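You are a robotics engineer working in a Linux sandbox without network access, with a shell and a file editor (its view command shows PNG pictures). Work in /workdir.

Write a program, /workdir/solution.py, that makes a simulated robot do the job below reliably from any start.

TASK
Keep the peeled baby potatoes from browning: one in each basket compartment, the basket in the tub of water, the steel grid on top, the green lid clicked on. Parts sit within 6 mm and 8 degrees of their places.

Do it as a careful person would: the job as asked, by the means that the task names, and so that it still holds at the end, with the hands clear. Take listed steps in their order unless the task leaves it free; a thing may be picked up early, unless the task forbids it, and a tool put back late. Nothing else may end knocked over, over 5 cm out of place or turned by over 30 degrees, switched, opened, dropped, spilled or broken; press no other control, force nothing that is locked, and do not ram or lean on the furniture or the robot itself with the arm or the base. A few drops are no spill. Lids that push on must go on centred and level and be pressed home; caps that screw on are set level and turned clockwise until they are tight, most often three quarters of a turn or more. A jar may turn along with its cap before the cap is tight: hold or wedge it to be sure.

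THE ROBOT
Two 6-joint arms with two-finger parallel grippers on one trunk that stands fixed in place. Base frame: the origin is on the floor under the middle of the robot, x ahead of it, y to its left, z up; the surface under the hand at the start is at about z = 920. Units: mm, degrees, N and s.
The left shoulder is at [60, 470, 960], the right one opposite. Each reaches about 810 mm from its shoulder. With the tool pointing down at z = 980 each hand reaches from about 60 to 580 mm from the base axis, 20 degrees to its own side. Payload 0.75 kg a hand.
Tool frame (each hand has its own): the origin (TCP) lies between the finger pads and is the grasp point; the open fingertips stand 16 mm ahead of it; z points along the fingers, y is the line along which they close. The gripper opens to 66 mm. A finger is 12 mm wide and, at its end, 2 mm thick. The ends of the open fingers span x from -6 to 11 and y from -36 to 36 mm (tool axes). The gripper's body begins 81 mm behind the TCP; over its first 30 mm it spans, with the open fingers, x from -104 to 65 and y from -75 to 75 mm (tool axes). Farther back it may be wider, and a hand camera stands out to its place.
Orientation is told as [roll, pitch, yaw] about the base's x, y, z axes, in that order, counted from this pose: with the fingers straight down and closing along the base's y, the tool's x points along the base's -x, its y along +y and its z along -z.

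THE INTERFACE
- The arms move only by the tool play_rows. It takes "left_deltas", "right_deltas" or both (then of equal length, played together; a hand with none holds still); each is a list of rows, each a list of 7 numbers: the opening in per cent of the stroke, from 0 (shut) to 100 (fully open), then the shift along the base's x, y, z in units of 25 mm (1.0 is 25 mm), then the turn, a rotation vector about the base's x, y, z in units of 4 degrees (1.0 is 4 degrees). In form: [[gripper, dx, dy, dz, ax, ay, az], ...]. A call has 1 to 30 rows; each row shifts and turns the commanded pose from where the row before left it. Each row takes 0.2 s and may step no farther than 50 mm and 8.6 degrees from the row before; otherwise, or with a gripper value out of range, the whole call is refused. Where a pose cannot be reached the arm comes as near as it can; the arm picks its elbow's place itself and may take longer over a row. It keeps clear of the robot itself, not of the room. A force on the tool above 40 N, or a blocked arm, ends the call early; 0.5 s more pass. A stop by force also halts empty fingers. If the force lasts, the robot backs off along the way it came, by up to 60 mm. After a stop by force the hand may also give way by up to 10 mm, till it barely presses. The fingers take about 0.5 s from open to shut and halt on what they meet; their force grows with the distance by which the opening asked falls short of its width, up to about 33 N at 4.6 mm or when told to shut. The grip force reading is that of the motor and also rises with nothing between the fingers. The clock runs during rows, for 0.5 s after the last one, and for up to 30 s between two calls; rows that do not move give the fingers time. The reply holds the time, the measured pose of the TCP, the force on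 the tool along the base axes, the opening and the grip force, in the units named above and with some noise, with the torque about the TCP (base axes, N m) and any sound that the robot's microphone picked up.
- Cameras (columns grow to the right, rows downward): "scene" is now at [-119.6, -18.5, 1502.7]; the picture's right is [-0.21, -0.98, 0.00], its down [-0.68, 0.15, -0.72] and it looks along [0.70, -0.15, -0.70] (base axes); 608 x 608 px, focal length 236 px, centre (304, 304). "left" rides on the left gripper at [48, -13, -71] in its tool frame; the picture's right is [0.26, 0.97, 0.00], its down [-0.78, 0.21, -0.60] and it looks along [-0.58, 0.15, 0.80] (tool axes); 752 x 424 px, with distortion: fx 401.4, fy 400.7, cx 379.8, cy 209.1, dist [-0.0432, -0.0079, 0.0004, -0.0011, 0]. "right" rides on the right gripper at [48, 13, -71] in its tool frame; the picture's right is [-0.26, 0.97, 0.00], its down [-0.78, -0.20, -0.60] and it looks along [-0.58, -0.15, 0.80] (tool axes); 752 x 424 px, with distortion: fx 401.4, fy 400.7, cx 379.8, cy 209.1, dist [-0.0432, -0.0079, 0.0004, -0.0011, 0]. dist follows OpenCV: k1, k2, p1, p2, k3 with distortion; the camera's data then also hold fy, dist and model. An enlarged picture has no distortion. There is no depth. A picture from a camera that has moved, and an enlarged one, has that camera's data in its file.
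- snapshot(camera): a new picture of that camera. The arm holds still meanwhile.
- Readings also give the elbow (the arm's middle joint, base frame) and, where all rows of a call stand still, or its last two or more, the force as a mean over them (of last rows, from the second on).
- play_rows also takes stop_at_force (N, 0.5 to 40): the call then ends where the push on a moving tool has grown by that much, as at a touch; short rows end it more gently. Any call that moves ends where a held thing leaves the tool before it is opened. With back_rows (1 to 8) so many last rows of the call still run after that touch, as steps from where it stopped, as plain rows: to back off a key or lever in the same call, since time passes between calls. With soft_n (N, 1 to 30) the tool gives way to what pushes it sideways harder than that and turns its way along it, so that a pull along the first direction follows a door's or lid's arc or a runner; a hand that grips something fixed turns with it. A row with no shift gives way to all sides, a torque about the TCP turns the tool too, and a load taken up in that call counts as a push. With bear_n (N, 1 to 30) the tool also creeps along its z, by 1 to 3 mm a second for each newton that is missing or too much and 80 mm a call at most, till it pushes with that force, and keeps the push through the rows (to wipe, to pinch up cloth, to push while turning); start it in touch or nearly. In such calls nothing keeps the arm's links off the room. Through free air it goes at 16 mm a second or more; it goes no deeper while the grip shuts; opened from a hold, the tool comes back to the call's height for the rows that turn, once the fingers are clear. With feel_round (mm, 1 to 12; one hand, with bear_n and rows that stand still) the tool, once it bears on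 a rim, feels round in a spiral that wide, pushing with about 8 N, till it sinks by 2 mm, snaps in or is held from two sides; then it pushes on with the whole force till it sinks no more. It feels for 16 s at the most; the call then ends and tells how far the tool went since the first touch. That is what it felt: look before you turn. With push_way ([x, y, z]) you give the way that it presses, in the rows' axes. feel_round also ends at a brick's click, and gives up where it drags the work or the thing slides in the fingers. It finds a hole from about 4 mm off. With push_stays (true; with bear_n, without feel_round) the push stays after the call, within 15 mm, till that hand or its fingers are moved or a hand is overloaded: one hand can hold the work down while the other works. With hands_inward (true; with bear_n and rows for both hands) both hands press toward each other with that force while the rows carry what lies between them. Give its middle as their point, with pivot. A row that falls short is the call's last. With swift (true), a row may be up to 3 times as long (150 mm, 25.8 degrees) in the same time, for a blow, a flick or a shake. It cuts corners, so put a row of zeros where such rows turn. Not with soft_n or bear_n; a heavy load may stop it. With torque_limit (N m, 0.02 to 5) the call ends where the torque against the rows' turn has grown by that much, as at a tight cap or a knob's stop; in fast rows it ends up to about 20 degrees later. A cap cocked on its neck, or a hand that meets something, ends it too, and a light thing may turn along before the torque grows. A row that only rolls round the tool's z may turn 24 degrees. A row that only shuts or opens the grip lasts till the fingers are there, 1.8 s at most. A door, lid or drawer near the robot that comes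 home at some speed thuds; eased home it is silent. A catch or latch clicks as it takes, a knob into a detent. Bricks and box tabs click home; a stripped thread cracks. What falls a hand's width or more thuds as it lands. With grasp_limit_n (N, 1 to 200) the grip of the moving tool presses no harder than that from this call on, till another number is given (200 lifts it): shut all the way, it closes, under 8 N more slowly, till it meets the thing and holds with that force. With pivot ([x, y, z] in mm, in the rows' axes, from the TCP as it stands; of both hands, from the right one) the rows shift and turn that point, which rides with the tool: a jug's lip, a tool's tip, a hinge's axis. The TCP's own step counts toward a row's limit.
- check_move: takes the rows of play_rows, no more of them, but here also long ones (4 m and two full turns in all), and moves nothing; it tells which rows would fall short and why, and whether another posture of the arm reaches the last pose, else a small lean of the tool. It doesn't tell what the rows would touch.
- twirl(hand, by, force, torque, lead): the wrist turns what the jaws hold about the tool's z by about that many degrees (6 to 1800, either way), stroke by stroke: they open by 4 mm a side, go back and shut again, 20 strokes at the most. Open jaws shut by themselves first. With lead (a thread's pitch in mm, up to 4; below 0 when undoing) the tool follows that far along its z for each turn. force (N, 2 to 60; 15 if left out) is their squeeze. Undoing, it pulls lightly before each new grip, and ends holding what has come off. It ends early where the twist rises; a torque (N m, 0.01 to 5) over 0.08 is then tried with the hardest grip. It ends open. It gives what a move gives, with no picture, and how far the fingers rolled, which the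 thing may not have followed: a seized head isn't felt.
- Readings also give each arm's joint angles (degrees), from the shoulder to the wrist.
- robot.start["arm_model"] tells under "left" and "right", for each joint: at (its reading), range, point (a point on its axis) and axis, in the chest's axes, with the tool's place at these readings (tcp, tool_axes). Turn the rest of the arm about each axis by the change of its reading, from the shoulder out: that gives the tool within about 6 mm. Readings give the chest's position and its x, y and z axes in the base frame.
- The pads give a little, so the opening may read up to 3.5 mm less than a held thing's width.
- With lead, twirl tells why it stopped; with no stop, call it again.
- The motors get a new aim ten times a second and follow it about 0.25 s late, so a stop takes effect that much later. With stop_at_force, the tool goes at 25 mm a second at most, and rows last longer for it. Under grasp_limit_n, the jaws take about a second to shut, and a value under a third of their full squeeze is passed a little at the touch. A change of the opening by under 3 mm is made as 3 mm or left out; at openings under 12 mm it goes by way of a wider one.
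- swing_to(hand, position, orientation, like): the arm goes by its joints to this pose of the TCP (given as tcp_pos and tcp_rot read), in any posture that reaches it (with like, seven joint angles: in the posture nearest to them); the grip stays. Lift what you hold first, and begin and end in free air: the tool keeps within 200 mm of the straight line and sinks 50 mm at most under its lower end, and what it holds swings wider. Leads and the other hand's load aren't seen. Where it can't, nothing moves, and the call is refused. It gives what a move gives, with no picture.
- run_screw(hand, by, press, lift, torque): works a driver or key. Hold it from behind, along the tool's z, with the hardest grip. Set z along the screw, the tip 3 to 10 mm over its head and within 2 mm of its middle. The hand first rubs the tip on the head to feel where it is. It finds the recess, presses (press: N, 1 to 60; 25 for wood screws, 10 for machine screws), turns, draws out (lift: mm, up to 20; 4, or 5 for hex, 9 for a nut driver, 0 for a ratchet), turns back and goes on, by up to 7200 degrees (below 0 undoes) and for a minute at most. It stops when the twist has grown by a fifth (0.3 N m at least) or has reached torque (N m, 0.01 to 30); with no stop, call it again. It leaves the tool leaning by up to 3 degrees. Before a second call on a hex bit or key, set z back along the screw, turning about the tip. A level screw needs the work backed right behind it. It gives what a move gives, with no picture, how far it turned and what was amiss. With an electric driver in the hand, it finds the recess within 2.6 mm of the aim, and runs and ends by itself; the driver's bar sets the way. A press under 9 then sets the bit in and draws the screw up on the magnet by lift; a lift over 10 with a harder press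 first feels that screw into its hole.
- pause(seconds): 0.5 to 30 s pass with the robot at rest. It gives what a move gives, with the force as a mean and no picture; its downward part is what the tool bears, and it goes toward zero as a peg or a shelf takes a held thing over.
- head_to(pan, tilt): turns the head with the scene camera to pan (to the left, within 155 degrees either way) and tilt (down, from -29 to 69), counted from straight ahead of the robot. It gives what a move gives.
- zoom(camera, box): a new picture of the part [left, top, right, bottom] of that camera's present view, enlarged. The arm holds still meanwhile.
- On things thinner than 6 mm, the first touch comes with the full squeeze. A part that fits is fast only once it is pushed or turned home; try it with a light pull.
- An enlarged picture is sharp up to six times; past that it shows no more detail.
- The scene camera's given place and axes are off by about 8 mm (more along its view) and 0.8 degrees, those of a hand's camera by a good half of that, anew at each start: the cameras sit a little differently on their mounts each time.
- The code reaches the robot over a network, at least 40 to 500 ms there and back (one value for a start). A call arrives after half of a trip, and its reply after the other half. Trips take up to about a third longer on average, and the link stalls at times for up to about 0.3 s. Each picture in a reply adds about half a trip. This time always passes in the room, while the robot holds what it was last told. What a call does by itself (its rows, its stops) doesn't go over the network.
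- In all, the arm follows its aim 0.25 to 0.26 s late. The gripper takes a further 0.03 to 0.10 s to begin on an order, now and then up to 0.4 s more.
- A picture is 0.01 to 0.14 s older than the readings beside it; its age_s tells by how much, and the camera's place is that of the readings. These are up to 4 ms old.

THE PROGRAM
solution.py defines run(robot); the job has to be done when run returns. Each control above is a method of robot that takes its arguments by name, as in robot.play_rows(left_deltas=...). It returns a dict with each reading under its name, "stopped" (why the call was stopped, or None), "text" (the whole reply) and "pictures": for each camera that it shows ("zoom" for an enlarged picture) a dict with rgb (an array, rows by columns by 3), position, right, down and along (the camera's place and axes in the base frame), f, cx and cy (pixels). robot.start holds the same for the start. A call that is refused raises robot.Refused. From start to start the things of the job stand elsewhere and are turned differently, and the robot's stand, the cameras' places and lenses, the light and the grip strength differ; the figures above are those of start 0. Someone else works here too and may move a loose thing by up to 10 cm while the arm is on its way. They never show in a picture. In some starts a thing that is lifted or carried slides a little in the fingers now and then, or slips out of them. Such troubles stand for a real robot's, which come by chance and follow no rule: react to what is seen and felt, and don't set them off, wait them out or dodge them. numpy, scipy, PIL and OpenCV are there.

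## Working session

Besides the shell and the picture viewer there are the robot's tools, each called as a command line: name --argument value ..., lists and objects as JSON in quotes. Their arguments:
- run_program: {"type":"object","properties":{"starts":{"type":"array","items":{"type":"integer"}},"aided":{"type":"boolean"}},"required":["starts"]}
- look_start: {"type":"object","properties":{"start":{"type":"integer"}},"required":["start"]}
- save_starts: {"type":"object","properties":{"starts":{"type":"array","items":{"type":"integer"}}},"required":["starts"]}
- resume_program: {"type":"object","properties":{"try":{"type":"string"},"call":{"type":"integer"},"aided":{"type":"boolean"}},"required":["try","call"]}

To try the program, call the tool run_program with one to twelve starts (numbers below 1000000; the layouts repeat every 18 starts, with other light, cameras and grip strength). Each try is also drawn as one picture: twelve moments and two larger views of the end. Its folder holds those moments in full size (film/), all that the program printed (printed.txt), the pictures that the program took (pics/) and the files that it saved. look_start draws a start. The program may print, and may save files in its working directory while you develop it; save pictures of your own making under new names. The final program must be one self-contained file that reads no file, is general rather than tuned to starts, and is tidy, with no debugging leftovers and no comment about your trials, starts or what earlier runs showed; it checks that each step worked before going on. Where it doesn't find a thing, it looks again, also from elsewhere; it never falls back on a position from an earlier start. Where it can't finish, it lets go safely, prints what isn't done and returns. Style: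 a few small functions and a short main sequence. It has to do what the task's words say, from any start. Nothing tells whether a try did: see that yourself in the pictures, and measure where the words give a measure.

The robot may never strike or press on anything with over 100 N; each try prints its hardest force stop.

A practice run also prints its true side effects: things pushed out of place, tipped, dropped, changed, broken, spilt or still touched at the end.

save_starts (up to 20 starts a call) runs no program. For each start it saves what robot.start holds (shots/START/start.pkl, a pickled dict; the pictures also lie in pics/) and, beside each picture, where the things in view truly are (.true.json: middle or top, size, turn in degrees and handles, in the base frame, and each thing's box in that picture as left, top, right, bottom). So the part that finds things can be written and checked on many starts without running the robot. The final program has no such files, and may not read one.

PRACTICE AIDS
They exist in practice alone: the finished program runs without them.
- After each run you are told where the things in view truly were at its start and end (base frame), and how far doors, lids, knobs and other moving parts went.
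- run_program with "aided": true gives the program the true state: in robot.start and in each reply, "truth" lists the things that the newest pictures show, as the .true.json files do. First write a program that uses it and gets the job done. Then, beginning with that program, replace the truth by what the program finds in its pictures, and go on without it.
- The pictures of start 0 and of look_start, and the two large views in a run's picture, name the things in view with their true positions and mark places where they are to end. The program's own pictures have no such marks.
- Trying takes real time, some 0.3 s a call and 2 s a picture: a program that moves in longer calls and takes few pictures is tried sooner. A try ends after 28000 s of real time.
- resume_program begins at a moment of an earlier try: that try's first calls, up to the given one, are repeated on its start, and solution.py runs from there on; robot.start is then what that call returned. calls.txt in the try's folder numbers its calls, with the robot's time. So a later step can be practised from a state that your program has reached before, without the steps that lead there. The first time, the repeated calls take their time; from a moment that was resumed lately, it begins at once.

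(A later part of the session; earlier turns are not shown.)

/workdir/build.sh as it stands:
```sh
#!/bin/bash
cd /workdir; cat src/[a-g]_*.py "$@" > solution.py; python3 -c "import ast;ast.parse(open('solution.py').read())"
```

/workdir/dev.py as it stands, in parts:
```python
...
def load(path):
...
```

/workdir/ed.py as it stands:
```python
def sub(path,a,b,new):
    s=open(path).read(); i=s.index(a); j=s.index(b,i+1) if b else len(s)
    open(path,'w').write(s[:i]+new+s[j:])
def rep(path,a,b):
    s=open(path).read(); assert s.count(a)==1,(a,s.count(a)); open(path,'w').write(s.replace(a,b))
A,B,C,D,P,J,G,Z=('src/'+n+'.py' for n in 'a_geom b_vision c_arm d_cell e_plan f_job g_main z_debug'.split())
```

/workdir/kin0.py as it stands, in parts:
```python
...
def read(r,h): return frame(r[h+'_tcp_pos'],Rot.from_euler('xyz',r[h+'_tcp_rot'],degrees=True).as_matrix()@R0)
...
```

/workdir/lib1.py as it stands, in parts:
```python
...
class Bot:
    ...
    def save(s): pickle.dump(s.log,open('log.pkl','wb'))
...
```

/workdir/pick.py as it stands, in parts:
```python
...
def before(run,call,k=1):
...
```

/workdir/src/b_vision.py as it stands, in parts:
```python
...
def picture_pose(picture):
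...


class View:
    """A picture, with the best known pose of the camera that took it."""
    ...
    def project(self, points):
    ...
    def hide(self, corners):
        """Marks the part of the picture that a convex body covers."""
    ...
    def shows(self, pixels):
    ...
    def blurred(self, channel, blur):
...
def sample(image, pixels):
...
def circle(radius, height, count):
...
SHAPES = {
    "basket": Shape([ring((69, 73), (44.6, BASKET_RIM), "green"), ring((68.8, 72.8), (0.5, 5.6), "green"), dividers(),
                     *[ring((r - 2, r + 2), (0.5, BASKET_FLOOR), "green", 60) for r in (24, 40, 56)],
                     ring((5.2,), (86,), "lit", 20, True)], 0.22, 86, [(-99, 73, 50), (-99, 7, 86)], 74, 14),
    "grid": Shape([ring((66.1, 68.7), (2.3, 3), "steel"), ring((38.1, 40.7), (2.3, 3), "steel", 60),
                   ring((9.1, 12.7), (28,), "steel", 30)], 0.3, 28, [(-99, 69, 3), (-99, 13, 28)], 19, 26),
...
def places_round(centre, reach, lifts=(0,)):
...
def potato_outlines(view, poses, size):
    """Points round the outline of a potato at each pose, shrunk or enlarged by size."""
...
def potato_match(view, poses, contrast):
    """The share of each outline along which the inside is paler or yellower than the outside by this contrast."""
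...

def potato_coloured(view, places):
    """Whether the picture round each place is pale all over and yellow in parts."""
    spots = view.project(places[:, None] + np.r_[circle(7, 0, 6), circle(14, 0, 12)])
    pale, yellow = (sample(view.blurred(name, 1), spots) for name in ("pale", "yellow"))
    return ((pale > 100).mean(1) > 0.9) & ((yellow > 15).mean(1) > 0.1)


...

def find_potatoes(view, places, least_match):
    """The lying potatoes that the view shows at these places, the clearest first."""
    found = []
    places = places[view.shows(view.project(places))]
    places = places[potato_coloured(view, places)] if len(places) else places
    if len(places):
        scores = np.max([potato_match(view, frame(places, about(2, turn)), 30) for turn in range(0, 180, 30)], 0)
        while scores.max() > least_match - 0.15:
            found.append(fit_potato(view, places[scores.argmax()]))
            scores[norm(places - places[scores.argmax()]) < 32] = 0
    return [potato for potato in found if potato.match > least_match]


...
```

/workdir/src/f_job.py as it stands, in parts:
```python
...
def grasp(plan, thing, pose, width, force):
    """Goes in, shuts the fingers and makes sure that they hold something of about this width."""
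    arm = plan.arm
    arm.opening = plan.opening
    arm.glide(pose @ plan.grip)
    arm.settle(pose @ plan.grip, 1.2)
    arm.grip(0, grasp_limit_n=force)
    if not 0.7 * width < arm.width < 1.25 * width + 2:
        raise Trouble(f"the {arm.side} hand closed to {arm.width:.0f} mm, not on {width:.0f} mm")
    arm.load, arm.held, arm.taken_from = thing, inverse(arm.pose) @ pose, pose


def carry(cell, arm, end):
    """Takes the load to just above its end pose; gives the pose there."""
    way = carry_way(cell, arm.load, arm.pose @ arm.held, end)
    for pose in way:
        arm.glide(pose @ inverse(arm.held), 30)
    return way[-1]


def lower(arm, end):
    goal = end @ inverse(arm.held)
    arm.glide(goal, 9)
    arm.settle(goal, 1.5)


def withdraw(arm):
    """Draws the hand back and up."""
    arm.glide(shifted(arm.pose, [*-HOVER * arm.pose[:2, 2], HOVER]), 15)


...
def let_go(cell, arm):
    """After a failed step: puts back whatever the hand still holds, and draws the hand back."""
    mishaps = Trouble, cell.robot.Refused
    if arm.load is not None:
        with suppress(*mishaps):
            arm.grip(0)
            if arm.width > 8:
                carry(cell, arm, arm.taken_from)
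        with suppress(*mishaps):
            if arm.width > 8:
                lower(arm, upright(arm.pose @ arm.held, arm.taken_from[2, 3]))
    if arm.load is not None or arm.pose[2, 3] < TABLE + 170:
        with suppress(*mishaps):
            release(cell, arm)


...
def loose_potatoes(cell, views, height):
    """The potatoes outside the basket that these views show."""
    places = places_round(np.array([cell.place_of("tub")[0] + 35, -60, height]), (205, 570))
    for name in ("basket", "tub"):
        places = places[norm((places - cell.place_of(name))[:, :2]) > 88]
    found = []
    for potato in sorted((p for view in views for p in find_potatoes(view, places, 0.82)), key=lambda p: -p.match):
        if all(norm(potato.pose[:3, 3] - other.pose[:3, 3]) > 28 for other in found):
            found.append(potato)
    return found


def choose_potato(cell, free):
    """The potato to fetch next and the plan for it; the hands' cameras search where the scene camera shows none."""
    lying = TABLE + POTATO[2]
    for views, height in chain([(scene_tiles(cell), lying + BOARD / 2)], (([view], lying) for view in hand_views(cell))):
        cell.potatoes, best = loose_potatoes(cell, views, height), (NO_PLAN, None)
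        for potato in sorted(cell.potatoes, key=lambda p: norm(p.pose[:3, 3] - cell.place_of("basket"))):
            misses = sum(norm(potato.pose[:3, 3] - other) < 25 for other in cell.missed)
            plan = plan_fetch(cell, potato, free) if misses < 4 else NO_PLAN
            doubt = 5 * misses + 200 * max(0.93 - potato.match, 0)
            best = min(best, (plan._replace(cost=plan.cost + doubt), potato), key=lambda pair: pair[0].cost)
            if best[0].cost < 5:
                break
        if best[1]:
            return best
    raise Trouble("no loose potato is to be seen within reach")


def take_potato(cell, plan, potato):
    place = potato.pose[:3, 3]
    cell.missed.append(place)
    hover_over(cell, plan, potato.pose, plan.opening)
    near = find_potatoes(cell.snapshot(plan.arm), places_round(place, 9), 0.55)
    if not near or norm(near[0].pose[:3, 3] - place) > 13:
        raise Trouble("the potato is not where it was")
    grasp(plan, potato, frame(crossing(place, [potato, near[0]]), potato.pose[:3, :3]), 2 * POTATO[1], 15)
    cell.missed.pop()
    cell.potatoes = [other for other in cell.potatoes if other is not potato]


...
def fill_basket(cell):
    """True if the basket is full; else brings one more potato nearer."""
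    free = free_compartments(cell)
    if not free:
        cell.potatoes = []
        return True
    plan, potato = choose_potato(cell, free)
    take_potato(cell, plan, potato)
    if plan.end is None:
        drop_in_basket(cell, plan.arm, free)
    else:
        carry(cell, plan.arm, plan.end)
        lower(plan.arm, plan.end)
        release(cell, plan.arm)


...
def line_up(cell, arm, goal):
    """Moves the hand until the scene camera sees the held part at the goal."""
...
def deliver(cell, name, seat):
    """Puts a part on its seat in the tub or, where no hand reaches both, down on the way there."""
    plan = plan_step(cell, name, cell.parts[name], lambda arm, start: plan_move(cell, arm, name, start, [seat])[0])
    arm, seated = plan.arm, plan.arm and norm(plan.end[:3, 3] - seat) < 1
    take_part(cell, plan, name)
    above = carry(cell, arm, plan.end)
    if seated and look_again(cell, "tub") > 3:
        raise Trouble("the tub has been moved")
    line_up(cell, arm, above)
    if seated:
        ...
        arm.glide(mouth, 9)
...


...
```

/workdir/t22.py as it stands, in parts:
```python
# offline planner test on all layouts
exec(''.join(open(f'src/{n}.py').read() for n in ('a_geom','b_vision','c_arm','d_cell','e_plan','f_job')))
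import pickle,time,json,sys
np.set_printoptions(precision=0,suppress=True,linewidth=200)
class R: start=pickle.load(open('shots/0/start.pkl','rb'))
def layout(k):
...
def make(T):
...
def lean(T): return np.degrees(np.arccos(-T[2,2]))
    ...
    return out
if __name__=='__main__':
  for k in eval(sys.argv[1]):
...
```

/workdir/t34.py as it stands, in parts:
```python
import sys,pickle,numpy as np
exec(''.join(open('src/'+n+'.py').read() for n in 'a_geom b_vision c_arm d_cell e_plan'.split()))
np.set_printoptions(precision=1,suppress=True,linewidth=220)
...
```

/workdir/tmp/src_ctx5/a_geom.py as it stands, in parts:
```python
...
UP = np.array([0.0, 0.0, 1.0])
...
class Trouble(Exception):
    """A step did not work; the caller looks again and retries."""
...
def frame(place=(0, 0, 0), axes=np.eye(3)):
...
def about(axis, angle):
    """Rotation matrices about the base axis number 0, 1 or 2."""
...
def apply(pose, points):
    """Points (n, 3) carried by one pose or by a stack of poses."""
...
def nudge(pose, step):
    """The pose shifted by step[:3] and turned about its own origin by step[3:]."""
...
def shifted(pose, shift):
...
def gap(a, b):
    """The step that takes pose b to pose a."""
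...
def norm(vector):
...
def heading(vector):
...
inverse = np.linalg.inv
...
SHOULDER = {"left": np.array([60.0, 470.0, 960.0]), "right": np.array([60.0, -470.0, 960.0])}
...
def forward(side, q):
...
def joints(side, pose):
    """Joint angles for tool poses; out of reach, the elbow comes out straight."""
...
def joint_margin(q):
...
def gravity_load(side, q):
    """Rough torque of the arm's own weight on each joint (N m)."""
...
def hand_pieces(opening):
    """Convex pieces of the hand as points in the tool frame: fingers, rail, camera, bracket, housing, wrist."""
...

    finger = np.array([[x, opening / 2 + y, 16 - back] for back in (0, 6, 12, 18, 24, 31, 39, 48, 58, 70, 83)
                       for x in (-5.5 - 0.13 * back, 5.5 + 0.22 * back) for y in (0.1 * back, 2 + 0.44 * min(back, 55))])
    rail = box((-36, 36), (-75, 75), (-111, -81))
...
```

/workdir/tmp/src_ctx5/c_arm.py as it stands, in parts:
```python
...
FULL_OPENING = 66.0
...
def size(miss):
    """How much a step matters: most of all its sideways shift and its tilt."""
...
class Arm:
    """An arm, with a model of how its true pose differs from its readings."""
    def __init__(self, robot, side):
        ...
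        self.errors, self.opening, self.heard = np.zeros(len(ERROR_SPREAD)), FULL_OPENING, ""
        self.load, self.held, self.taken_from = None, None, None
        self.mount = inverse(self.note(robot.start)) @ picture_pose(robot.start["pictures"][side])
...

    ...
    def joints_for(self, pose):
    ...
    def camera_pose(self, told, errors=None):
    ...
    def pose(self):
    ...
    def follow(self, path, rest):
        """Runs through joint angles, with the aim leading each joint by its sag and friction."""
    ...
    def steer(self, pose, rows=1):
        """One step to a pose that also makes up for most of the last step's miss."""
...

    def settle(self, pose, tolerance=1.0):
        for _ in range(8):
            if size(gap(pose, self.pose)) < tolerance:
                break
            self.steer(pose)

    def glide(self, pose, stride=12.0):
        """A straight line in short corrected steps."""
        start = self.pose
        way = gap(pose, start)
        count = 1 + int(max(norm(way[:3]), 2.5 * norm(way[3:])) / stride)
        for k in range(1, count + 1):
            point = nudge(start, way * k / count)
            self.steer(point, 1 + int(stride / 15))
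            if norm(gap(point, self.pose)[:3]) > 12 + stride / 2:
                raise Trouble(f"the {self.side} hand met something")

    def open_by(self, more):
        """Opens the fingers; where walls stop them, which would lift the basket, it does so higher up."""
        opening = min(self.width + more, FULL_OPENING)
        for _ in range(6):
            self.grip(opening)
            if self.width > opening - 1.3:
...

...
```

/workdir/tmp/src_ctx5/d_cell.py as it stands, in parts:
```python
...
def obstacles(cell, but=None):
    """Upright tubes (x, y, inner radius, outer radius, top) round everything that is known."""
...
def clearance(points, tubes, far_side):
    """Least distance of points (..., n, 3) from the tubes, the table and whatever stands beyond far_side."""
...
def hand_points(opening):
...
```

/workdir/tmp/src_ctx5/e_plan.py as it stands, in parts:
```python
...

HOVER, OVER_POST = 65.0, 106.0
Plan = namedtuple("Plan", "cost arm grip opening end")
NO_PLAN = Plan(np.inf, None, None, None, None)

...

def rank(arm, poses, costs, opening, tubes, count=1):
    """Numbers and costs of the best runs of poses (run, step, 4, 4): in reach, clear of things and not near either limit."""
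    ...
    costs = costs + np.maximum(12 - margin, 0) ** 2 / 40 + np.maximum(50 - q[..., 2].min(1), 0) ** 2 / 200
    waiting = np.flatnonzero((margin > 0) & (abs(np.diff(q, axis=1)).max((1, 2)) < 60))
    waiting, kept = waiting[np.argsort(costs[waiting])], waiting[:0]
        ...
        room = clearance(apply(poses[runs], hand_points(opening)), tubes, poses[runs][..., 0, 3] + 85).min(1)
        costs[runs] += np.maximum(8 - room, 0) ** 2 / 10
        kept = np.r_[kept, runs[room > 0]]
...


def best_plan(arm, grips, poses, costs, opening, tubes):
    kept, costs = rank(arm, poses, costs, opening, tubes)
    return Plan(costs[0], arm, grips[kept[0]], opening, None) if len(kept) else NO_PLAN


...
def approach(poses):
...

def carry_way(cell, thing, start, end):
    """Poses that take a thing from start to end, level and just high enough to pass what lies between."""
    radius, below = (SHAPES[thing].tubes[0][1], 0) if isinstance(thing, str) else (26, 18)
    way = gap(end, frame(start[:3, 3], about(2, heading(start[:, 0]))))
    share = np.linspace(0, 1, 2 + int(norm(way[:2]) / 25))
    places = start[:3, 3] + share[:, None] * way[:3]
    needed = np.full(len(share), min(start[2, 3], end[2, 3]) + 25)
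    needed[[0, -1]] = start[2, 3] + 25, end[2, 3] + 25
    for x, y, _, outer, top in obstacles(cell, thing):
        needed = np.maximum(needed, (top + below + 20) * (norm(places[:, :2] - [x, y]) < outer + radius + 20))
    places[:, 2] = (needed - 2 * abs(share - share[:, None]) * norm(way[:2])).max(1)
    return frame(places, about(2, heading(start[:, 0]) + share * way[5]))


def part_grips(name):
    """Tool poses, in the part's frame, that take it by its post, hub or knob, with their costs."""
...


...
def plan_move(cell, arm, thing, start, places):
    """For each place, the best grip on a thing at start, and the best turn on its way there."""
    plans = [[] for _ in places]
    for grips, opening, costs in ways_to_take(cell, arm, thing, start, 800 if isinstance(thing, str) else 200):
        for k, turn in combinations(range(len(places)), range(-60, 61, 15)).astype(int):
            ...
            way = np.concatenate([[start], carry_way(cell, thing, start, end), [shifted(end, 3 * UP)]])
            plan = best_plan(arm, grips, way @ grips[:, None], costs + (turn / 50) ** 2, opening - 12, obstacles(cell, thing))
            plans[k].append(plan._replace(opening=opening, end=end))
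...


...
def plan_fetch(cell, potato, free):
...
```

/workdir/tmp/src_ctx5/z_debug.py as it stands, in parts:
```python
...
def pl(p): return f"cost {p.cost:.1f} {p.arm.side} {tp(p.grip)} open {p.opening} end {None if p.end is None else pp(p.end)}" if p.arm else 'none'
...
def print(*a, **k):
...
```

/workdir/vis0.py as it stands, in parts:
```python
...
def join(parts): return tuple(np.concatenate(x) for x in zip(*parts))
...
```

```bash
cd /workdir && cat > t35.py <<'E'
# clearance of the chosen plans in the tight layouts
import sys; sys.argv=sys.argv[:2]
exec(open('t22.py').read().split("if __name__")[0])
def report(cell,plan,thing,start):
    arm=plan.arm; tubes=obstacles(cell,thing)
    a=approach((start@plan.grip)[None])[0]
    room=clearance(apply(a,hand_points(plan.opening)),tubes,a[:,0,3]+85)
    s=f'{arm.side} cost {plan.cost:.1f} lean {lean(plan.grip):.0f} open {plan.opening} pick room {room} margin {joint_margin(arm.joints_for(a)).min():.0f}'
    if plan.end is not None:
        w=np.concatenate([[start],carry_way(cell,thing,start,plan.end),[plan.end]])
        fine=np.array([nudge(p,gap(q,p)*t) for p,q in zip(w,w[1:]) for t in (0,.25,.5,.75)])@plan.grip
        room=clearance(apply(fine,hand_points(plan.opening-12)),tubes,fine[:,0,3]+85)
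        s+=f' end {plan.end[:3,3]} way room coarse {room[::4].min():.1f} fine {room.min():.1f} at {room.argmin()}/{len(room)} margin {joint_margin(arm.joints_for(fine)).min():.0f}'
    print(s)
for k in eval(sys.argv[1]):
    cell=make(layout(k))
    for p in cell.potatoes:
        if p.pose[0,3]>500 or p.pose[1,3]<-200 or k==5 and p.pose[1,3]<50:
            t=time.time(); plan=plan_fetch(cell,p,[0,1,2,3]); print(k,p.pose[:3,3],f'{time.time()-t:.1f}s',end=' ')
            report(cell,plan,p,p.pose) if plan.arm else print('none')
            cell.potatoes=[p]; cell.potatoes=make(layout(k)).potatoes[:0]+[p]
            t=time.time(); plan=plan_fetch(cell,p,[0]); print('   alone',f'{time.time()-t:.1f}s',end=' ')
            report(cell,plan,p,p.pose) if plan.arm else print('none')
E
python3 t35.py '[1,4,17,5]'
```

```text
1 [ 278. -283.  941.] 0.3s right cost 2.6 lean 30 open 62 pick room [15. 15. 13.  8.] margin 12
   alone 4.6s right cost 6.0 lean 12 open 62 pick room [22. 14. 10.  7.] margin 20 end [315.  30. 945.] way room coarse 7.4 fine 7.3 at 27/60 margin 20
1 [ 529. -241.  937.] 0.3s right cost 4.9 lean 5 open 62 pick room [12. 10. 10.  7.] margin 13
   alone 3.3s right cost 10.8 lean 12 open 52 pick room [16. 11. 11.  6.] margin 23 end [315. -30. 945.] way room coarse 6.4 fine 5.5 at 43/60 margin 11
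4 [ 541. -183.  937.] 1.7s right cost 16.0 lean 35 open 52 pick room [7. 7. 7. 6.] margin 31 end [410.  90. 945.] way room coarse 6.7 fine 6.7 at 0/60 margin 13
   alone 2.7s right cost 16.0 lean 35 open 52 pick room [7. 7. 7. 6.] margin 31 end [410.  90. 945.] way room coarse 6.7 fine 6.7 at 0/60 margin 13
17 [515. -47. 937.] 1.7s right cost 24.9 lean 52 open 52 pick room [4. 4. 4. 1.] margin 25 end [340. 100. 945.] way room coarse 3.9 fine 1.1 at 47/48 margin 16
   alone 1.9s right cost 21.4 lean 52 open 52 pick room [4. 4. 4. 1.] margin 25 end [325. 100. 945.] way room coarse 3.9 fine 3.9 at 0/48 margin 15
5 [332.  27. 941.] 0.8s left cost 5.6 lean 21 open 52 pick room [29. 18. 12.  7.] margin 38
   alone 0.6s left cost 5.8 lean 21 open 52 pick room [29. 18. 12.  7.] margin 38
```

```bash
cd /workdir && cat > lib2.py <<'E'
exec(''.join(open(f'src/{n}.py').read() for n in ('a_geom','b_vision','c_arm','d_cell','e_plan','f_job')))
import pickle,json,sys,time
from PIL import Image
from pick import before
np.set_printoptions(precision=2,suppress=True,linewidth=200)
def state(run,call):
    f=open(f'runs/{run}/states.pkl','rb'); st=None
    while True:
        try: c,s=pickle.load(f)
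        except EOFError: break
        if c<=call: st=s
    return st
def picture(path):
    d=json.load(open(path.replace('.png','.json'))); d=d.get('camera',d) if isinstance(d.get('camera'),dict) else d
    d['rgb']=np.array(Image.open(path).convert('RGB')); return d
class R: start=pickle.load(open('shots/0/start.pkl','rb'))
def hand_view(run,call,side,width):
    st=state(run,call); arm=Arm(R,side); arm.errors=st['arms'][side][0]
    p=picture(before(run,call)); told=picture_pose(p); v=View(p,arm.camera_pose(told))
    arm.q=joints(side,told@inverse(arm.mount))
    for piece in hand_pieces(width): v.hide(apply(arm.pose,piece))
    return v,p,arm,st
E
cat > t36.py <<'E'
exec(open('lib2.py').read())
v,p,arm,st=hand_view('013_start89',158,'right',52)
place=np.array([510.7,-32.2,937]); pl=places_round(place,9)
spots=v.project(pl[:,None]+np.r_[circle(7,0,6),circle(14,0,12)])
print(v.project(place), v.shows(v.project(pl)).mean(), potato_coloured(v,pl).mean())
print(sample(v.blurred('pale',1),spots)[24], sample(v.blurred('yellow',1),spots)[24])
print(np.max([potato_match(v, frame(pl, about(2, t)), 30) for t in range(0,180,30)],0).reshape(7,7))
im=p['rgb'].copy()
for q in v.project(potato_outlines(v,frame(place,about(2,116))[None],1))[0]: cv2.circle(im,tuple(q.astype(int).tolist()),2,(255,0,0),-1)
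im[v.clear==0]//=2
Image.fromarray(im).save('tmp/m.png'); print(v.pose[:3,3])
E
python3 t36.py
```

```text
[382.7   87.31] 1.0 0.0
[ 93.28  89.56 145.44 161.61 152.03  89.63 136.31 126.28 103.88 127.73 157.82 174.09 179.91 167.99 162.17 135.72  88.97 119.12] [50.68 53.18 59.26 64.44 60.14 48.11 56.4  55.87 52.05 60.57 65.44 65.12 64.4  62.95 60.6  52.6  45.79 54.39]
[[0.24 0.38 0.5  0.6  0.61 0.49 0.34]
 [0.24 0.45 0.57 0.72 0.73 0.56 0.39]
 [0.27 0.54 0.6  0.87 0.84 0.6  0.46]
 [0.29 0.56 0.74 0.93 0.92 0.63 0.5 ]
 [0.31 0.57 0.84 0.96 0.94 0.64 0.49]
 [0.33 0.6  0.85 0.95 0.91 0.63 0.46]
 [0.38 0.6  0.84 0.94 0.87 0.62 0.46]]
[ 518.35 -182.01  986.91]
```

View /workdir/tmp/m.png

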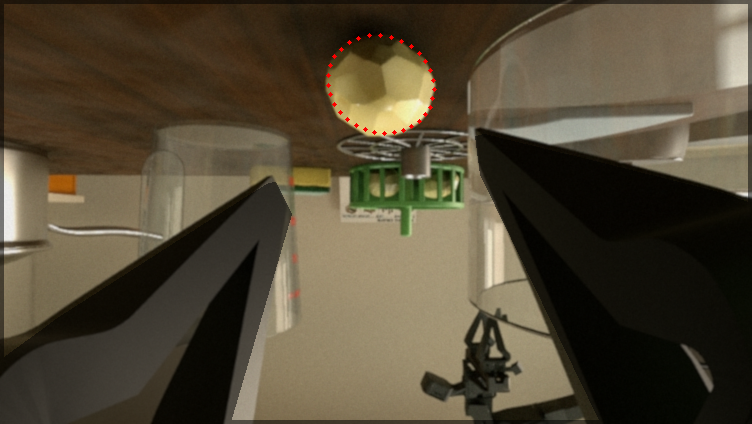

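```bash
cd /workdir && python3 - <<'E'
from ed import *
rep(A,"2 + 0.44 * min(back, 55)","2 + 0.44 * min(back, 70)")
rep(B,"def potato_coloured(view, places):","def potato_coloured(view, places, least_pale):")
rep(B,"((pale > 100).mean(1) > 0.9)","((pale > least_pale).mean(1) > 0.9)")
rep(B,"def find_potatoes(view, places, least_match):","def find_potatoes(view, places, least_match, least_pale):")
rep(B,"potato_coloured(view, places)] if","potato_coloured(view, places, least_pale)] if")
rep(J,"find_potatoes(view, places, 0.82))","find_potatoes(view, places, 0.82, 100))")
rep(J,"places_round(place, 9), 0.55)","places_round(place, 9), 0.55, 55)")
rep(C,"self.load, self.held, self.taken_from = None, None, None","self.load, self.held, self.taken_from, self.mishaps = None, None, None, []")
sub(C,"    def settle(","    def glide(",'''    def settle(self, pose, tolerance=1.0):
        """Creeps onto a pose unless something is in the way; tells the distance that is left."""
        left, stuck = norm(gap(pose, self.pose)[:3]), 0
        for _ in range(8):
            if size(gap(pose, self.pose)) < tolerance or stuck == 2:
                break
            self.steer(pose)
            before, left = left, norm(gap(pose, self.pose)[:3])
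            stuck = stuck + 1 if left > 4 and abs(before - left) < 0.7 else 0
        return left

    def relax(self):
        """Takes away whatever push the corrections have built up."""
        self.trim, self.way = np.zeros(6), np.zeros(6)
        self.follow([self.q], 1)

''')
rep(C,"""        opening = min(self.width + more, FULL_OPENING)
""","""        opening = min(self.width + more, FULL_OPENING)
        self.relax()
""")
rep(J,"""    arm.settle(pose @ plan.grip, 1.2)
""","""    if arm.settle(pose @ plan.grip, 1.2) > 6:
        raise Trouble(f"the {arm.side} hand met something")
""")
sub(J,"def carry(","def lower(",'''def carry(arm, way):
    for pose in way:
        arm.glide(pose @ inverse(arm.held), 30)


''')
rep(J,'''    """Draws the hand back and up."""
''','''    """Draws the hand up, then back and up."""
    arm.glide(shifted(arm.pose, 10 * UP))
''')
rep(J,"carry(cell, arm, arm.taken_from)","carry(arm, carry_way(cell, arm.load, arm.taken_from, arm.pose @ arm.held)[::-1])")
rep(J,'''    mishaps = Trouble, cell.robot.Refused
''','''    failures = Trouble, cell.robot.Refused
    arm.mishaps.append(arm.q)
''')
s=open(J).read().replace("suppress(*mishaps)","suppress(*failures)"); open(J,'w').write(s)
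rep(J,"carry(cell, plan.arm, plan.end)","carry(plan.arm, carry_way(cell, potato, plan.arm.taken_from, plan.end))")
rep(J,"""    above = carry(cell, arm, plan.end)
""","""    way = carry_way(cell, name, arm.taken_from, plan.end)
    carry(arm, way)
""")
rep(J,"line_up(cell, arm, above)","line_up(cell, arm, way[-1])")
rep(J,"""    raise Trouble("no loose potato""","""    cell.missed.clear()
    raise Trouble("no loose potato""")
sub(P,"def carry_way(","def part_grips(",'''def carry_way(cell, thing, start, end):
    """Poses that take a thing from start to above end: level, and rising in steps over what lies between."""
    radius, below = (SHAPES[thing].tubes[0][1], 0) if isinstance(thing, str) else (26, 18)
    share = np.linspace(0, 1, 2 + int(norm(end[:2, 3] - start[:2, 3]) / 25))
    places = start[:2, 3] + share[:, None] * (end - start)[:2, 3]
    needed = np.where(share < 1, start[2, 3], max(start[2, 3], end[2, 3])) + 25
    for x, y, _, outer, top in obstacles(cell, thing):
        needed = np.maximum(needed, (top + below + 20) * (norm(places - [x, y]) < outer + radius + 20))
    heights = np.maximum.accumulate(needed)
    steps, heights = np.unique(np.c_[np.repeat(range(len(share)), 2)[:-1], np.repeat(heights, 2)[1:]], axis=0).T
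    steps, turn = steps.astype(int), (heading(end[:, 0]) - heading(start[:, 0]) + 180) % 360 - 180
    return frame(np.c_[places[steps], heights], about(2, heading(start[:, 0]) + share[steps] * turn))


''')
sub(P,"def rank(","    waiting = np.flatnonzero",'''def posture_costs(arm, q, weight):
    """Costs of runs of postures: near a joint's limit, near an earlier mishap, or too heavy for the shoulder to lift."""
    reach = norm((forward(arm.side, q)[..., :3, 3] - SHOULDER[arm.side])[..., :2])
    strain = (gravity_load(arm.side, q)[..., 1] + weight * reach / 1000)[:, :-1] * (np.diff(q[..., 1]) < -0.5)
    return (np.maximum(12 - joint_margin(q).min(1), 0) ** 2 / 40 + np.maximum(50 - q[..., 2].min(1), 0) ** 2 / 200
            + 10 * np.maximum(strain.max(1) - SHOULDER_STRENGTH, 0)
            + sum(3 * (abs(q - mishap).max(-1) < 12).any(1) for mishap in arm.mishaps))


def rank(arm, poses, costs, opening, tubes, count=1, weight=0.0):
    """Numbers and costs of the best runs of poses (run, step, 4, 4) that are in reach and clear of things."""
    q = arm.joints_for(poses)
    margin, costs = joint_margin(q).min(1), costs + posture_costs(arm, q, weight)
''')
rep(P,"np.maximum(8 - room, 0) ** 2 / 10","np.maximum(8 - room, 0) ** 2 / 5")
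rep(P,"""def best_plan(arm, grips, poses, costs, opening, tubes):
    kept, costs = rank(arm, poses, costs, opening, tubes)""","""def best_plan(arm, grips, poses, costs, opening, tubes, weight=0.0):
    kept, costs = rank(arm, poses, costs, opening, tubes, 1, weight)""")
rep(P,"costs + (turn / 50) ** 2, opening - 12, obstacles(cell, thing))","costs + (turn / 50) ** 2, opening - 12, obstacles(cell, thing), weight)")
rep(P,"    plans = [[] for _ in places]\n","    plans, weight = [[] for _ in places], FULL_BASKET if thing == \"basket\" else 0.0\n")
rep(P,"HOVER, OVER_POST = 65.0, 106.0\n","HOVER, OVER_POST = 65.0, 106.0\nFULL_BASKET, SHOULDER_STRENGTH = 2.1, 9.6  # N, N m\n")
E
(python3 t22.py 'range(0,18,2)' > tmp/a.txt 2>&1 & python3 t22.py 'range(1,18,2)' > tmp/b.txt 2>&1; wait; cat tmp/a.txt tmp/b.txt | sort -n); python3 t35.py '[1,4,17]'
```

```text
0 l1 l2 l1 l3 | l4/L15u>[315. -30. 928.] r0/L15u | r4/L45t | r0/L0t | press r L5 7s
1 l1 l2 r3 r14>[315. -30. 945.] l2 | l4/L10u>[315.   0. 928.] r0/L10u | r3/L20u | r0/L0t | press r L0 12s
2 l1 l1 l1 l2 | l5/L55t | l5/L45t | r0/L15u | press r L20 4s
3 l1 l1 l1 l2 | l6/L55t | l5/L45t | r0/L15u | press r L20 3s
4 l1 l1 l2 r19>[410.  90. 945.] l2 | l5/L55t | l4/L45t | r1/L30u | press r L30 7s
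5 l1 l1 l1 l6 | l1/L35u | l3/L30u | r1/L35u | press l L25 4s
6 l1 l2 r2 l3 | l4/L15u>[315.   0. 928.] r0/L10u | r3/L25u | r0/L0t | press r L0 7s
7 l1 l1 l1 l2 | l7/L55t | l5/L45t | r0/L15u | press r L20 3s
8 l4 l1 l1 l1 | l2/L40u | l3/L30u | r0/L15u | press r L20 5s
9 l1 l1 l1 l2 | l7/L55t | l6/L45t | r0/L15u | press r L20 3s
10 l1 l1 l1 l2 | l6/L55t | l5/L45t | r0/L15u | press r L20 4s
11 l1 l3 l3 l4 | l4/L20u>[360.   0. 928.] r0/L20u | r4/L35t | r0/L0t | press r L5 6s
12 l1 l2 l2 l2 | l7/L25u>[415.  60. 928.] r3/L45t | l7/L25u>[420.  90. 928.] r2/L45t | r1/L25u | press r L25 6s
13 l1 l1 l1 l1 | l7/L55t | l5/L45t | r0/L15u | press r L20 3s
14 l2 l3 l2 l2 | l5/L55t | l4/L45t | r1/L30u | press r L30 3s
15 l1 l1 l1 l2 | l5/L20u>[315.  10. 928.] r1/L25u | l6/L15u>[315.  40. 928.] r0/L20u | r0/L0t | press r L5 9s
16 l1 l2 l2 l1 | l7/L55t | l6/L45t | r0/L15u | press r L20 3s
17 l1 l1 l1 r27>[325. 130. 945.] l1 | l2/L40u | l3/L30u | r0/L15u | press r L20 7s
1 [ 278. -283.  941.] 0.5s right cost 2.6 lean 30 open 62 pick room [15. 15. 13.  8.] margin 12
   alone 6.3s right cost 6.0 lean 30 open 62 pick room [15. 15. 13.  8.] margin 12 end [315.  30. 945.] way room coarse 9.3 fine 9.3 at 0/60 margin 12
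1 [ 529. -241.  937.] 0.5s right cost 5.1 lean 5 open 62 pick room [12. 10. 10.  7.] margin 13
   alone 4.4s right cost 14.0 lean 6 open 52 pick room [18. 18. 18.  7.] margin 28 end [315. -30. 945.] way room coarse 7.3 fine 7.3 at 0/64 margin 8
4 [ 541. -183.  937.] 2.3s right cost 18.5 lean 45 open 62 pick room [8. 8. 8. 5.] margin 31 end [410.  90. 945.] way room coarse 5.5 fine 5.5 at 0/64 margin 12
   alone 4.0s right cost 18.5 lean 45 open 62 pick room [8. 8. 8. 5.] margin 31 end [410.  90. 945.] way room coarse 5.5 fine 5.5 at 0/64 margin 12
17 [515. -47. 937.] 2.3s right cost 34.5 lean 52 open 52 pick room [4. 4. 4. 1.] margin 25 end [340. 100. 945.] way room coarse 3.9 fine 3.9 at 0/48 margin 16
   alone 3.1s right cost 26.9 lean 52 open 52 pick room [4. 4. 4. 1.] margin 25 end [325. 130. 945.] way room coarse 3.9 fine 3.9 at 0/52 margin 17
```

```bash
cd /workdir && ./build.sh src/z_debug.py; python3 -c "
print([(s,s%18) for s in (89,91,94,107,118,126,127,130,132,137,141,143)])"
```

```text
[(89, 17), (91, 1), (94, 4), (107, 17), (118, 10), (126, 0), (127, 1), (130, 4), (132, 6), (137, 11), (141, 15), (143, 17)]
```

run_program --starts '[89,91,94,107,118,126,127,130,132,137,141,143]' --aided true

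```text
start 89: the program ran to its end; ended at 734 s after 497 calls; force stops 0; side effects: none; picture: runs/014_start89/film.png
truly, at the start (base frame, mm): soaking basket middle [471.0, 319.0, 963.0], turned -90.0 degrees; baby potato middle [314.0, 331.0, 945.0], turned -1.0 degrees; baby potato middle [320.0, 257.0, 945.0], turned 12.0 degrees; baby potato middle [282.0, 151.0, 938.0], turned -35.0 degrees; steel sinker grid middle [477.0, 154.0, 934.0], turned -87.0 degrees; soaking tub lid middle [421.0, -284.0, 938.0], turned -58.0 degrees; glass soaking tub middle [395.0, -40.0, 970.0], turned -90.0 degrees; narrow prep board middle [324.0, 219.0, 924.0], turned -85.0 degrees; measuring jug middle [630.0, 100.0, 992.0], turned -90.0 degrees; sponge middle [620.0, 320.0, 936.0]
truly, at the end (base frame, mm): steel sinker grid middle [394.0, -40.0, 990.0], turned -87.0 degrees; soaking tub lid middle [395.0, -40.0, 1031.0], turned -58.0 degrees; narrow prep board middle [324.0, 219.0, 924.0], turned -85.0 degrees; sponge middle [620.0, 320.0, 936.0]; peeled potato middle [690.0, -581.0, 982.0], turned -71.0 degrees
truly, parts that move: cloth drawer slides from 0 (shut) to 350 (open) mm: 0 at the start, 0 to 0 on the way, 0 at the end
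Starting the step anew: the left hand closed to 0 mm, not on 26 mm.
Done: the potatoes are under water, under the grid and the lid.

start 91: the program ran to its end; ended at 711 s after 462 calls; force stops 0; side effects: none; picture: runs/014_start91/film.png
truly, at the start (base frame, mm): soaking basket middle [455.0, 115.0, 963.0], turned -90.0 degrees; baby potato middle [296.0, 148.0, 945.0], turned -96.0 degrees; baby potato middle [278.0, -283.0, 936.0], turned -90.0 degrees; baby potato middle [326.0, -13.0, 945.0], turned -175.0 degrees; steel sinker grid middle [478.0, -50.0, 934.0], turned -95.0 degrees; soaking tub lid middle [407.0, -460.0, 938.0], turned -106.0 degrees; glass soaking tub middle [395.0, -240.0, 970.0], turned -90.0 degrees; cloth drawer middle [459.0, -500.0, 781.0], slid to 0.0 (shut 0.0, open 350.0)
truly, at the end (base frame, mm): soaking basket middle [394.0, -241.0, 969.0], turned -89.0 degrees; baby potato middle [428.0, -213.0, 946.0], turned 45.0 degrees; baby potato middle [370.0, -267.0, 946.0], turned -132.0 degrees; baby potato middle [421.0, -277.0, 946.0], turned 116.0 degrees; baby potato middle [367.0, -217.0, 946.0], turned 141.0 degrees; steel sinker grid middle [394.0, -241.0, 990.0], turned -96.0 degrees; soaking tub lid middle [395.0, -240.0, 1031.0], turned -107.0 degrees; glass soaking tub middle [395.0, -240.0, 970.0], turned -90.0 degrees; cloth drawer middle [459.0, -500.0, 781.0], slid to 0.0 (shut 0.0, open 350.0)
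truly, parts that move: cloth drawer slides from 0 (shut) to 350 (open) mm: 0 at the start, 0 to 0 on the way, 0 at the end
Done: the potatoes are under water, under the grid and the lid.

start 94: the program ran to its end; ended at 770 s after 450 calls; force stops 0; side effects: none; picture: runs/014_start94/film.png
truly, at the start (base frame, mm): soaking basket middle [557.0, 339.0, 963.0], turned -101.0 degrees; baby potato middle [368.0, 331.0, 939.0], turned -90.0 degrees; baby potato middle [413.0, 250.0, 945.0], turned 8.0 degrees; baby potato middle [416.0, 174.0, 945.0], turned -179.0 degrees; baby potato middle [541.0, -183.0, 936.0], turned -39.0 degrees; steel sinker grid middle [563.0, 140.0, 934.0], turned -83.0 degrees; soaking tub lid middle [512.0, -369.0, 938.0], turned 19.0 degrees; glass soaking tub middle [495.0, -40.0, 970.0], turned -90.0 degrees; narrow prep board middle [414.0, 212.0, 924.0], turned -89.0 degrees
truly, at the end (base frame, mm): steel sinker grid middle [495.0, -40.0, 990.0], turned -98.0 degrees; soaking tub lid middle [495.0, -40.0, 1031.0], turned 18.0 degrees; narrow prep board middle [414.0, 212.0, 924.0], turned -89.0 degrees
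truly, parts that move: cloth drawer slides from 0 (shut) to 350 (open) mm: 0 at the start, 0 to 0 on the way, 0 at the end
Done: the potatoes are under water, under the grid and the lid.

start 107: the program ran to its end; ended at 860 s after 482 calls; force stops 0; side effects: none; picture: runs/014_start107/film.png
truly, at the start (base frame, mm): soaking basket middle [471.0, 319.0, 963.0], turned -90.0 degrees; baby potato middle [314.0, 331.0, 945.0], turned -1.0 degrees; baby potato middle [320.0, 257.0, 945.0], turned 12.0 degrees; baby potato middle [282.0, 151.0, 938.0], turned -35.0 degrees; steel sinker grid middle [477.0, 154.0, 934.0], turned -87.0 degrees; soaking tub lid middle [421.0, -284.0, 938.0], turned -58.0 degrees; narrow prep board middle [324.0, 220.0, 924.0], turned -85.0 degrees; glass soaking tub middle [395.0, -40.0, 970.0], turned -90.0 degrees; measuring jug middle [630.0, 100.0, 992.0], turned -90.0 degrees; sponge middle [620.0, 320.0, 936.0]; peeled potato middle [690.0, -581.0, 982.0], turned -71.0 degrees; cloth drawer middle [459.0, -300.0, 781.0], slid to 0.0 (shut 0.0, open 350.0)
truly, at the end (base frame, mm): steel sinker grid middle [393.0, -39.0, 990.0], turned -101.0 degrees; soaking tub lid middle [394.0, -40.0, 1031.0], turned -58.0 degrees; narrow prep board middle [324.0, 220.0, 924.0], turned -85.0 degrees; peeled potato middle [690.0, -581.0, 982.0], turned -71.0 degrees; sponge middle [620.0, 320.0, 936.0]
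truly, parts that move: cloth drawer slides from 0 (shut) to 350 (open) mm: 0 at the start, 0 to 0 on the way, 0 at the end
Starting the step anew: the grid is not where it was.
Done: the potatoes are under water, under the grid and the lid.

start 118: the program ran to its end; ended at 662 s after 410 calls; force stops 0; side effects: none; picture: runs/014_start118/film.png
truly, at the start (base frame, mm): soaking basket middle [505.0, 265.0, 963.0], turned -90.0 degrees; baby potato middle [372.0, 292.0, 945.0], turned -6.0 degrees; baby potato middle [390.0, 214.0, 945.0], turned 7.0 degrees; baby potato middle [327.0, 120.0, 938.0], turned -116.0 degrees; baby potato middle [390.0, 41.0, 945.0], turned -111.0 degrees; steel sinker grid middle [521.0, 104.0, 934.0], turned -89.0 degrees; soaking tub lid middle [474.0, -375.0, 938.0], turned -160.0 degrees; glass soaking tub middle [445.0, -90.0, 970.0], turned -90.0 degrees; narrow prep board middle [372.0, 180.0, 924.0], turned -90.0 degrees
truly, at the end (base frame, mm): steel sinker grid middle [442.0, -83.0, 990.0], turned -89.0 degrees; soaking tub lid middle [444.0, -87.0, 1031.0], turned -161.0 degrees; narrow prep board middle [374.0, 179.0, 924.0], turned -90.0 degrees
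truly, parts that move: cloth drawer slides from 0 (shut) to 350 (open) mm: 0 at the start, 0 to 0 on the way, 0 at the end
Starting the step anew: the left arm stopped: stopped in row 4 (left hand): the held thing left the tool; the commanded pose is now the measured one.
Done: the potatoes are under water, under the grid and the lid.

start 126: the program ran to its end; ended at 617 s after 439 calls; force stops 0; side effects: none; picture: runs/014_start126/film.png
truly, at the start (base frame, mm): soaking basket middle [471.0, 162.0, 963.0], turned -87.0 degrees; baby potato middle [316.0, 170.0, 945.0], turned -4.0 degrees; baby potato middle [337.0, 79.0, 945.0], turned -173.0 degrees; baby potato middle [321.0, 20.0, 945.0], turned -178.0 degrees; baby potato middle [277.0, -45.0, 940.0], turned -156.0 degrees; steel sinker grid middle [464.0, -13.0, 934.0], turned -99.0 degrees; soaking tub lid middle [442.0, -502.0, 938.0], turned 83.0 degrees; glass soaking tub middle [395.0, -190.0, 970.0], turned -90.0 degrees; narrow prep board middle [319.0, 58.0, 924.0], turned -88.0 degrees; measuring jug middle [630.0, -50.0, 992.0], turned -90.0 degrees; cloth drawer middle [459.0, -450.0, 781.0], slid to 0.0 (shut 0.0, open 350.0)
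truly, at the end (base frame, mm): soaking basket middle [396.0, -189.0, 969.0], turned -87.0 degrees; baby potato middle [360.0, -218.0, 946.0], turned 46.0 degrees; baby potato middle [424.0, -155.0, 947.0], turned -144.0 degrees; baby potato middle [430.0, -218.0, 947.0], turned -42.0 degrees; steel sinker grid middle [397.0, -189.0, 990.0], turned -99.0 degrees; soaking tub lid middle [395.0, -190.0, 1031.0], turned 83.0 degrees; glass soaking tub middle [395.0, -190.0, 970.0], turned -90.0 degrees; cloth drawer middle [459.0, -450.0, 781.0], slid to 0.0 (shut 0.0, open 350.0)
truly, parts that move: cloth drawer slides from 0 (shut) to 350 (open) mm: 0 at the start, 0 to 0 on the way, 0 at the end
Done: the potatoes are under water, under the grid and the lid.

start 127: the program ran to its end; ended at 789 s after 471 calls; force stops 0; side effects: none; picture: runs/014_start127/film.png
truly, at the start (base frame, mm): soaking basket middle [455.0, 115.0, 963.0], turned -90.0 degrees; baby potato middle [296.0, 148.0, 945.0], turned -96.0 degrees; baby potato middle [278.0, -283.0, 936.0], turned -90.0 degrees; baby potato middle [326.0, -13.0, 945.0], turned -175.0 degrees; steel sinker grid middle [478.0, -50.0, 934.0], turned -95.0 degrees; soaking tub lid middle [407.0, -460.0, 938.0], turned -106.0 degrees; glass soaking tub middle [395.0, -240.0, 970.0], turned -90.0 degrees; narrow prep board middle [322.0, 25.0, 924.0], turned -85.0 degrees
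truly, at the end (base frame, mm): soaking basket middle [396.0, -241.0, 969.0], turned -90.0 degrees; baby potato middle [430.0, -214.0, 946.0], turned 36.0 degrees; baby potato middle [369.0, -267.0, 946.0], turned -130.0 degrees; baby potato middle [421.0, -278.0, 946.0], turned -46.0 degrees; steel sinker grid middle [397.0, -241.0, 990.0], turned -95.0 degrees; soaking tub lid middle [395.0, -240.0, 1031.0], turned -106.0 degrees; glass soaking tub middle [395.0, -240.0, 970.0], turned -90.0 degrees; cloth drawer middle [459.0, -500.0, 781.0], slid to 0.0 (shut 0.0, open 350.0)
truly, parts that move: cloth drawer slides from 0 (shut) to 350 (open) mm: 0 at the start, 0 to 0 on the way, 0 at the end
Done: the potatoes are under water, under the grid and the lid.

start 130: the program ran to its end; ended at 711 s after 454 calls; force stops 0; side effects: none; picture: runs/014_start130/film.png
truly, at the start (base frame, mm): soaking basket middle [557.0, 339.0, 963.0], turned -101.0 degrees; baby potato middle [368.0, 330.0, 939.0], turned -90.0 degrees; baby potato middle [413.0, 250.0, 945.0], turned 8.0 degrees; baby potato middle [416.0, 174.0, 945.0], turned -179.0 degrees; baby potato middle [541.0, -183.0, 936.0], turned -39.0 degrees; steel sinker grid middle [563.0, 140.0, 934.0], turned -83.0 degrees; soaking tub lid middle [512.0, -370.0, 938.0], turned 19.0 degrees; glass soaking tub middle [495.0, -40.0, 970.0], turned -90.0 degrees; narrow prep board middle [414.0, 212.0, 924.0], turned -89.0 degrees
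truly, at the end (base frame, mm): steel sinker grid middle [495.0, -41.0, 990.0], turned -67.0 degrees; soaking tub lid middle [495.0, -40.0, 1031.0], turned 19.0 degrees; narrow prep board middle [414.0, 212.0, 924.0], turned -89.0 degrees
truly, parts that move: cloth drawer slides from 0 (shut) to 350 (open) mm: 0 at the start, 0 to 0 on the way, 0 at the end
Done: the potatoes are under water, under the grid and the lid.

start 132: the program ran to its end; ended at 812 s after 472 calls; force stops 0; side effects: none; picture: runs/014_start132/film.png
truly, at the start (base frame, mm): soaking basket middle [454.0, 96.0, 963.0], turned -90.0 degrees; baby potato middle [333.0, 134.0, 945.0], turned 14.0 degrees; baby potato middle [275.0, 61.0, 937.0], turned -109.0 degrees; baby potato middle [322.0, -8.0, 945.0], turned 180.0 degrees; baby potato middle [297.0, -101.0, 945.0], turned -43.0 degrees; steel sinker grid middle [483.0, -72.0, 934.0], turned -89.0 degrees; soaking tub lid middle [384.0, -469.0, 938.0], turned -79.0 degrees; glass soaking tub middle [395.0, -240.0, 970.0], turned -90.0 degrees; narrow prep board middle [322.0, 30.0, 924.0], turned -90.0 degrees; measuring jug middle [630.0, -100.0, 992.0], turned -90.0 degrees
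truly, at the end (base frame, mm): soaking basket middle [397.0, -239.0, 969.0], turned -87.0 degrees; baby potato middle [372.0, -277.0, 946.0], turned 49.0 degrees; baby potato middle [430.0, -212.0, 946.0], turned -154.0 degrees; baby potato middle [434.0, -263.0, 946.0], turned -47.0 degrees; steel sinker grid middle [397.0, -240.0, 990.0], turned -89.0 degrees; soaking tub lid middle [395.0, -240.0, 1031.0], turned -79.0 degrees; glass soaking tub middle [395.0, -240.0, 970.0], turned -90.0 degrees; cloth drawer middle [459.0, -500.0, 781.0], slid to 0.0 (shut 0.0, open 350.0)
truly, parts that move: cloth drawer slides from 0 (shut) to 350 (open) mm: 0 at the start, 0 to 0 on the way, 0 at the end
Starting the step anew: the right arm stopped: stopped in row 4 (right hand): the held thing left the tool; the commanded pose is now the measured one.
Starting the step anew: the right arm stopped: stopped in row 4 (right hand): the held thing left the tool; the commanded pose is now the measured one.
Done: the potatoes are under water, under the grid and the lid.

start 137: the program ran to its end; ended at 591 s after 409 calls; force stops 0; side effects: none; picture: runs/014_start137/film.png
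truly, at the start (base frame, mm): soaking basket middle [520.0, 127.0, 963.0], turned -92.0 degrees; baby potato middle [354.0, 164.0, 945.0], turned -156.0 degrees; baby potato middle [365.0, 77.0, 945.0], turned 42.0 degrees; baby potato middle [382.0, 2.0, 945.0], turned 78.0 degrees; baby potato middle [335.0, -85.0, 945.0], turned -28.0 degrees; steel sinker grid middle [505.0, -58.0, 934.0], turned -90.0 degrees; soaking tub lid middle [421.0, -482.0, 938.0], turned -3.0 degrees; glass soaking tub middle [445.0, -240.0, 970.0], turned -90.0 degrees; narrow prep board middle [358.0, 33.0, 924.0], turned -89.0 degrees
truly, at the end (base frame, mm): soaking basket middle [447.0, -241.0, 969.0], turned -93.0 degrees; baby potato middle [417.0, -212.0, 946.0], turned 108.0 degrees; baby potato middle [408.0, -266.0, 946.0], turned 67.0 degrees; baby potato middle [470.0, -281.0, 946.0], turned 123.0 degrees; baby potato middle [476.0, -214.0, 947.0], turned 20.0 degrees; steel sinker grid middle [446.0, -242.0, 990.0], turned -95.0 degrees; soaking tub lid middle [445.0, -240.0, 1032.0], turned -3.0 degrees; glass soaking tub middle [445.0, -240.0, 970.0], turned -90.0 degrees; cloth drawer middle [509.0, -500.0, 781.0], slid to 0.0 (shut 0.0, open 350.0)
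truly, parts that move: cloth drawer slides from 0 (shut) to 350 (open) mm: 0 at the start, 0 to 0 on the way, 0 at the end
Done: the potatoes are under water, under the grid and the lid.

start 141: the program ran to its end; ended at 976 s after 595 calls; force stops 0; side effects: none; picture: runs/014_start141/film.png
truly, at the start (base frame, mm): soaking basket middle [455.0, 215.0, 963.0], turned -90.0 degrees; baby potato middle [343.0, 264.0, 945.0], turned 0.0 degrees; baby potato middle [321.0, 168.0, 945.0], turned 7.0 degrees; baby potato middle [277.0, 82.0, 940.0], turned -138.0 degrees; baby potato middle [345.0, -12.0, 945.0], turned -107.0 degrees; steel sinker grid middle [455.0, 42.0, 934.0], turned -90.0 degrees; soaking tub lid middle [395.0, -396.0, 938.0], turned 92.0 degrees; glass soaking tub middle [395.0, -140.0, 970.0], turned -90.0 degrees; narrow prep board middle [322.0, 130.0, 924.0], turned -90.0 degrees; measuring jug middle [630.0, 0.0, 992.0], turned -90.0 degrees
truly, at the end (base frame, mm): steel sinker grid middle [398.0, -142.0, 990.0], turned -110.0 degrees; soaking tub lid middle [395.0, -140.0, 1031.0], turned 93.0 degrees; cloth drawer middle [459.0, -400.0, 781.0], slid to 0.0 (shut 0.0, open 350.0); glass soaking tub middle [395.0, -140.0, 970.0], turned -90.0 degrees
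truly, parts that move: cloth drawer slides from 0 (shut) to 350 (open) mm: 0 at the start, 0 to 0 on the way, 0 at the end
Starting the step anew: the basket is not where it was.
Starting the step anew: the basket is not where it was.
Starting the step anew: the basket is not where it was.
Starting the step anew: the left arm stopped: stopped in row 4 (left hand): the held thing left the tool; the commanded pose is now the measured one.
Starting the step anew: the grid is not where it was.
Starting the step anew: the right arm stopped: stopped in row 4 (right hand): the held thing left the tool; the commanded pose is now the measured one.
Done: the potatoes are under water, under the grid and the lid.

start 143: the program ran to its end; ended at 665 s after 456 calls; force stops 0; side effects: none; picture: runs/014_start143/film.png
truly, at the start (base frame, mm): soaking basket middle [471.0, 319.0, 963.0], turned -90.0 degrees; baby potato middle [314.0, 331.0, 945.0], turned -1.0 degrees; baby potato middle [320.0, 257.0, 945.0], turned 12.0 degrees; baby potato middle [282.0, 151.0, 938.0], turned -35.0 degrees; steel sinker grid middle [477.0, 154.0, 934.0], turned -87.0 degrees; soaking tub lid middle [421.0, -284.0, 938.0], turned -58.0 degrees; narrow prep board middle [324.0, 220.0, 924.0], turned -85.0 degrees; glass soaking tub middle [395.0, -40.0, 970.0], turned -90.0 degrees; measuring jug middle [630.0, 100.0, 992.0], turned -90.0 degrees; sponge middle [620.0, 320.0, 936.0]; peeled potato middle [690.0, -581.0, 982.0], turned -71.0 degrees; cloth drawer middle [459.0, -300.0, 781.0], slid to 0.0 (shut 0.0, open 350.0)
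truly, at the end (base frame, mm): steel sinker grid middle [395.0, -40.0, 990.0], turned -87.0 degrees; soaking tub lid middle [394.0, -39.0, 1031.0], turned -58.0 degrees; narrow prep board middle [324.0, 219.0, 924.0], turned -85.0 degrees; peeled potato middle [690.0, -581.0, 982.0], turned -71.0 degrees; sponge middle [620.0, 320.0, 936.0]
truly, parts that move: cloth drawer slides from 0 (shut) to 350 (open) mm: 0 at the start, 0 to 0 on the way, 0 at the end
Done: the potatoes are under water, under the grid and the lid.
```

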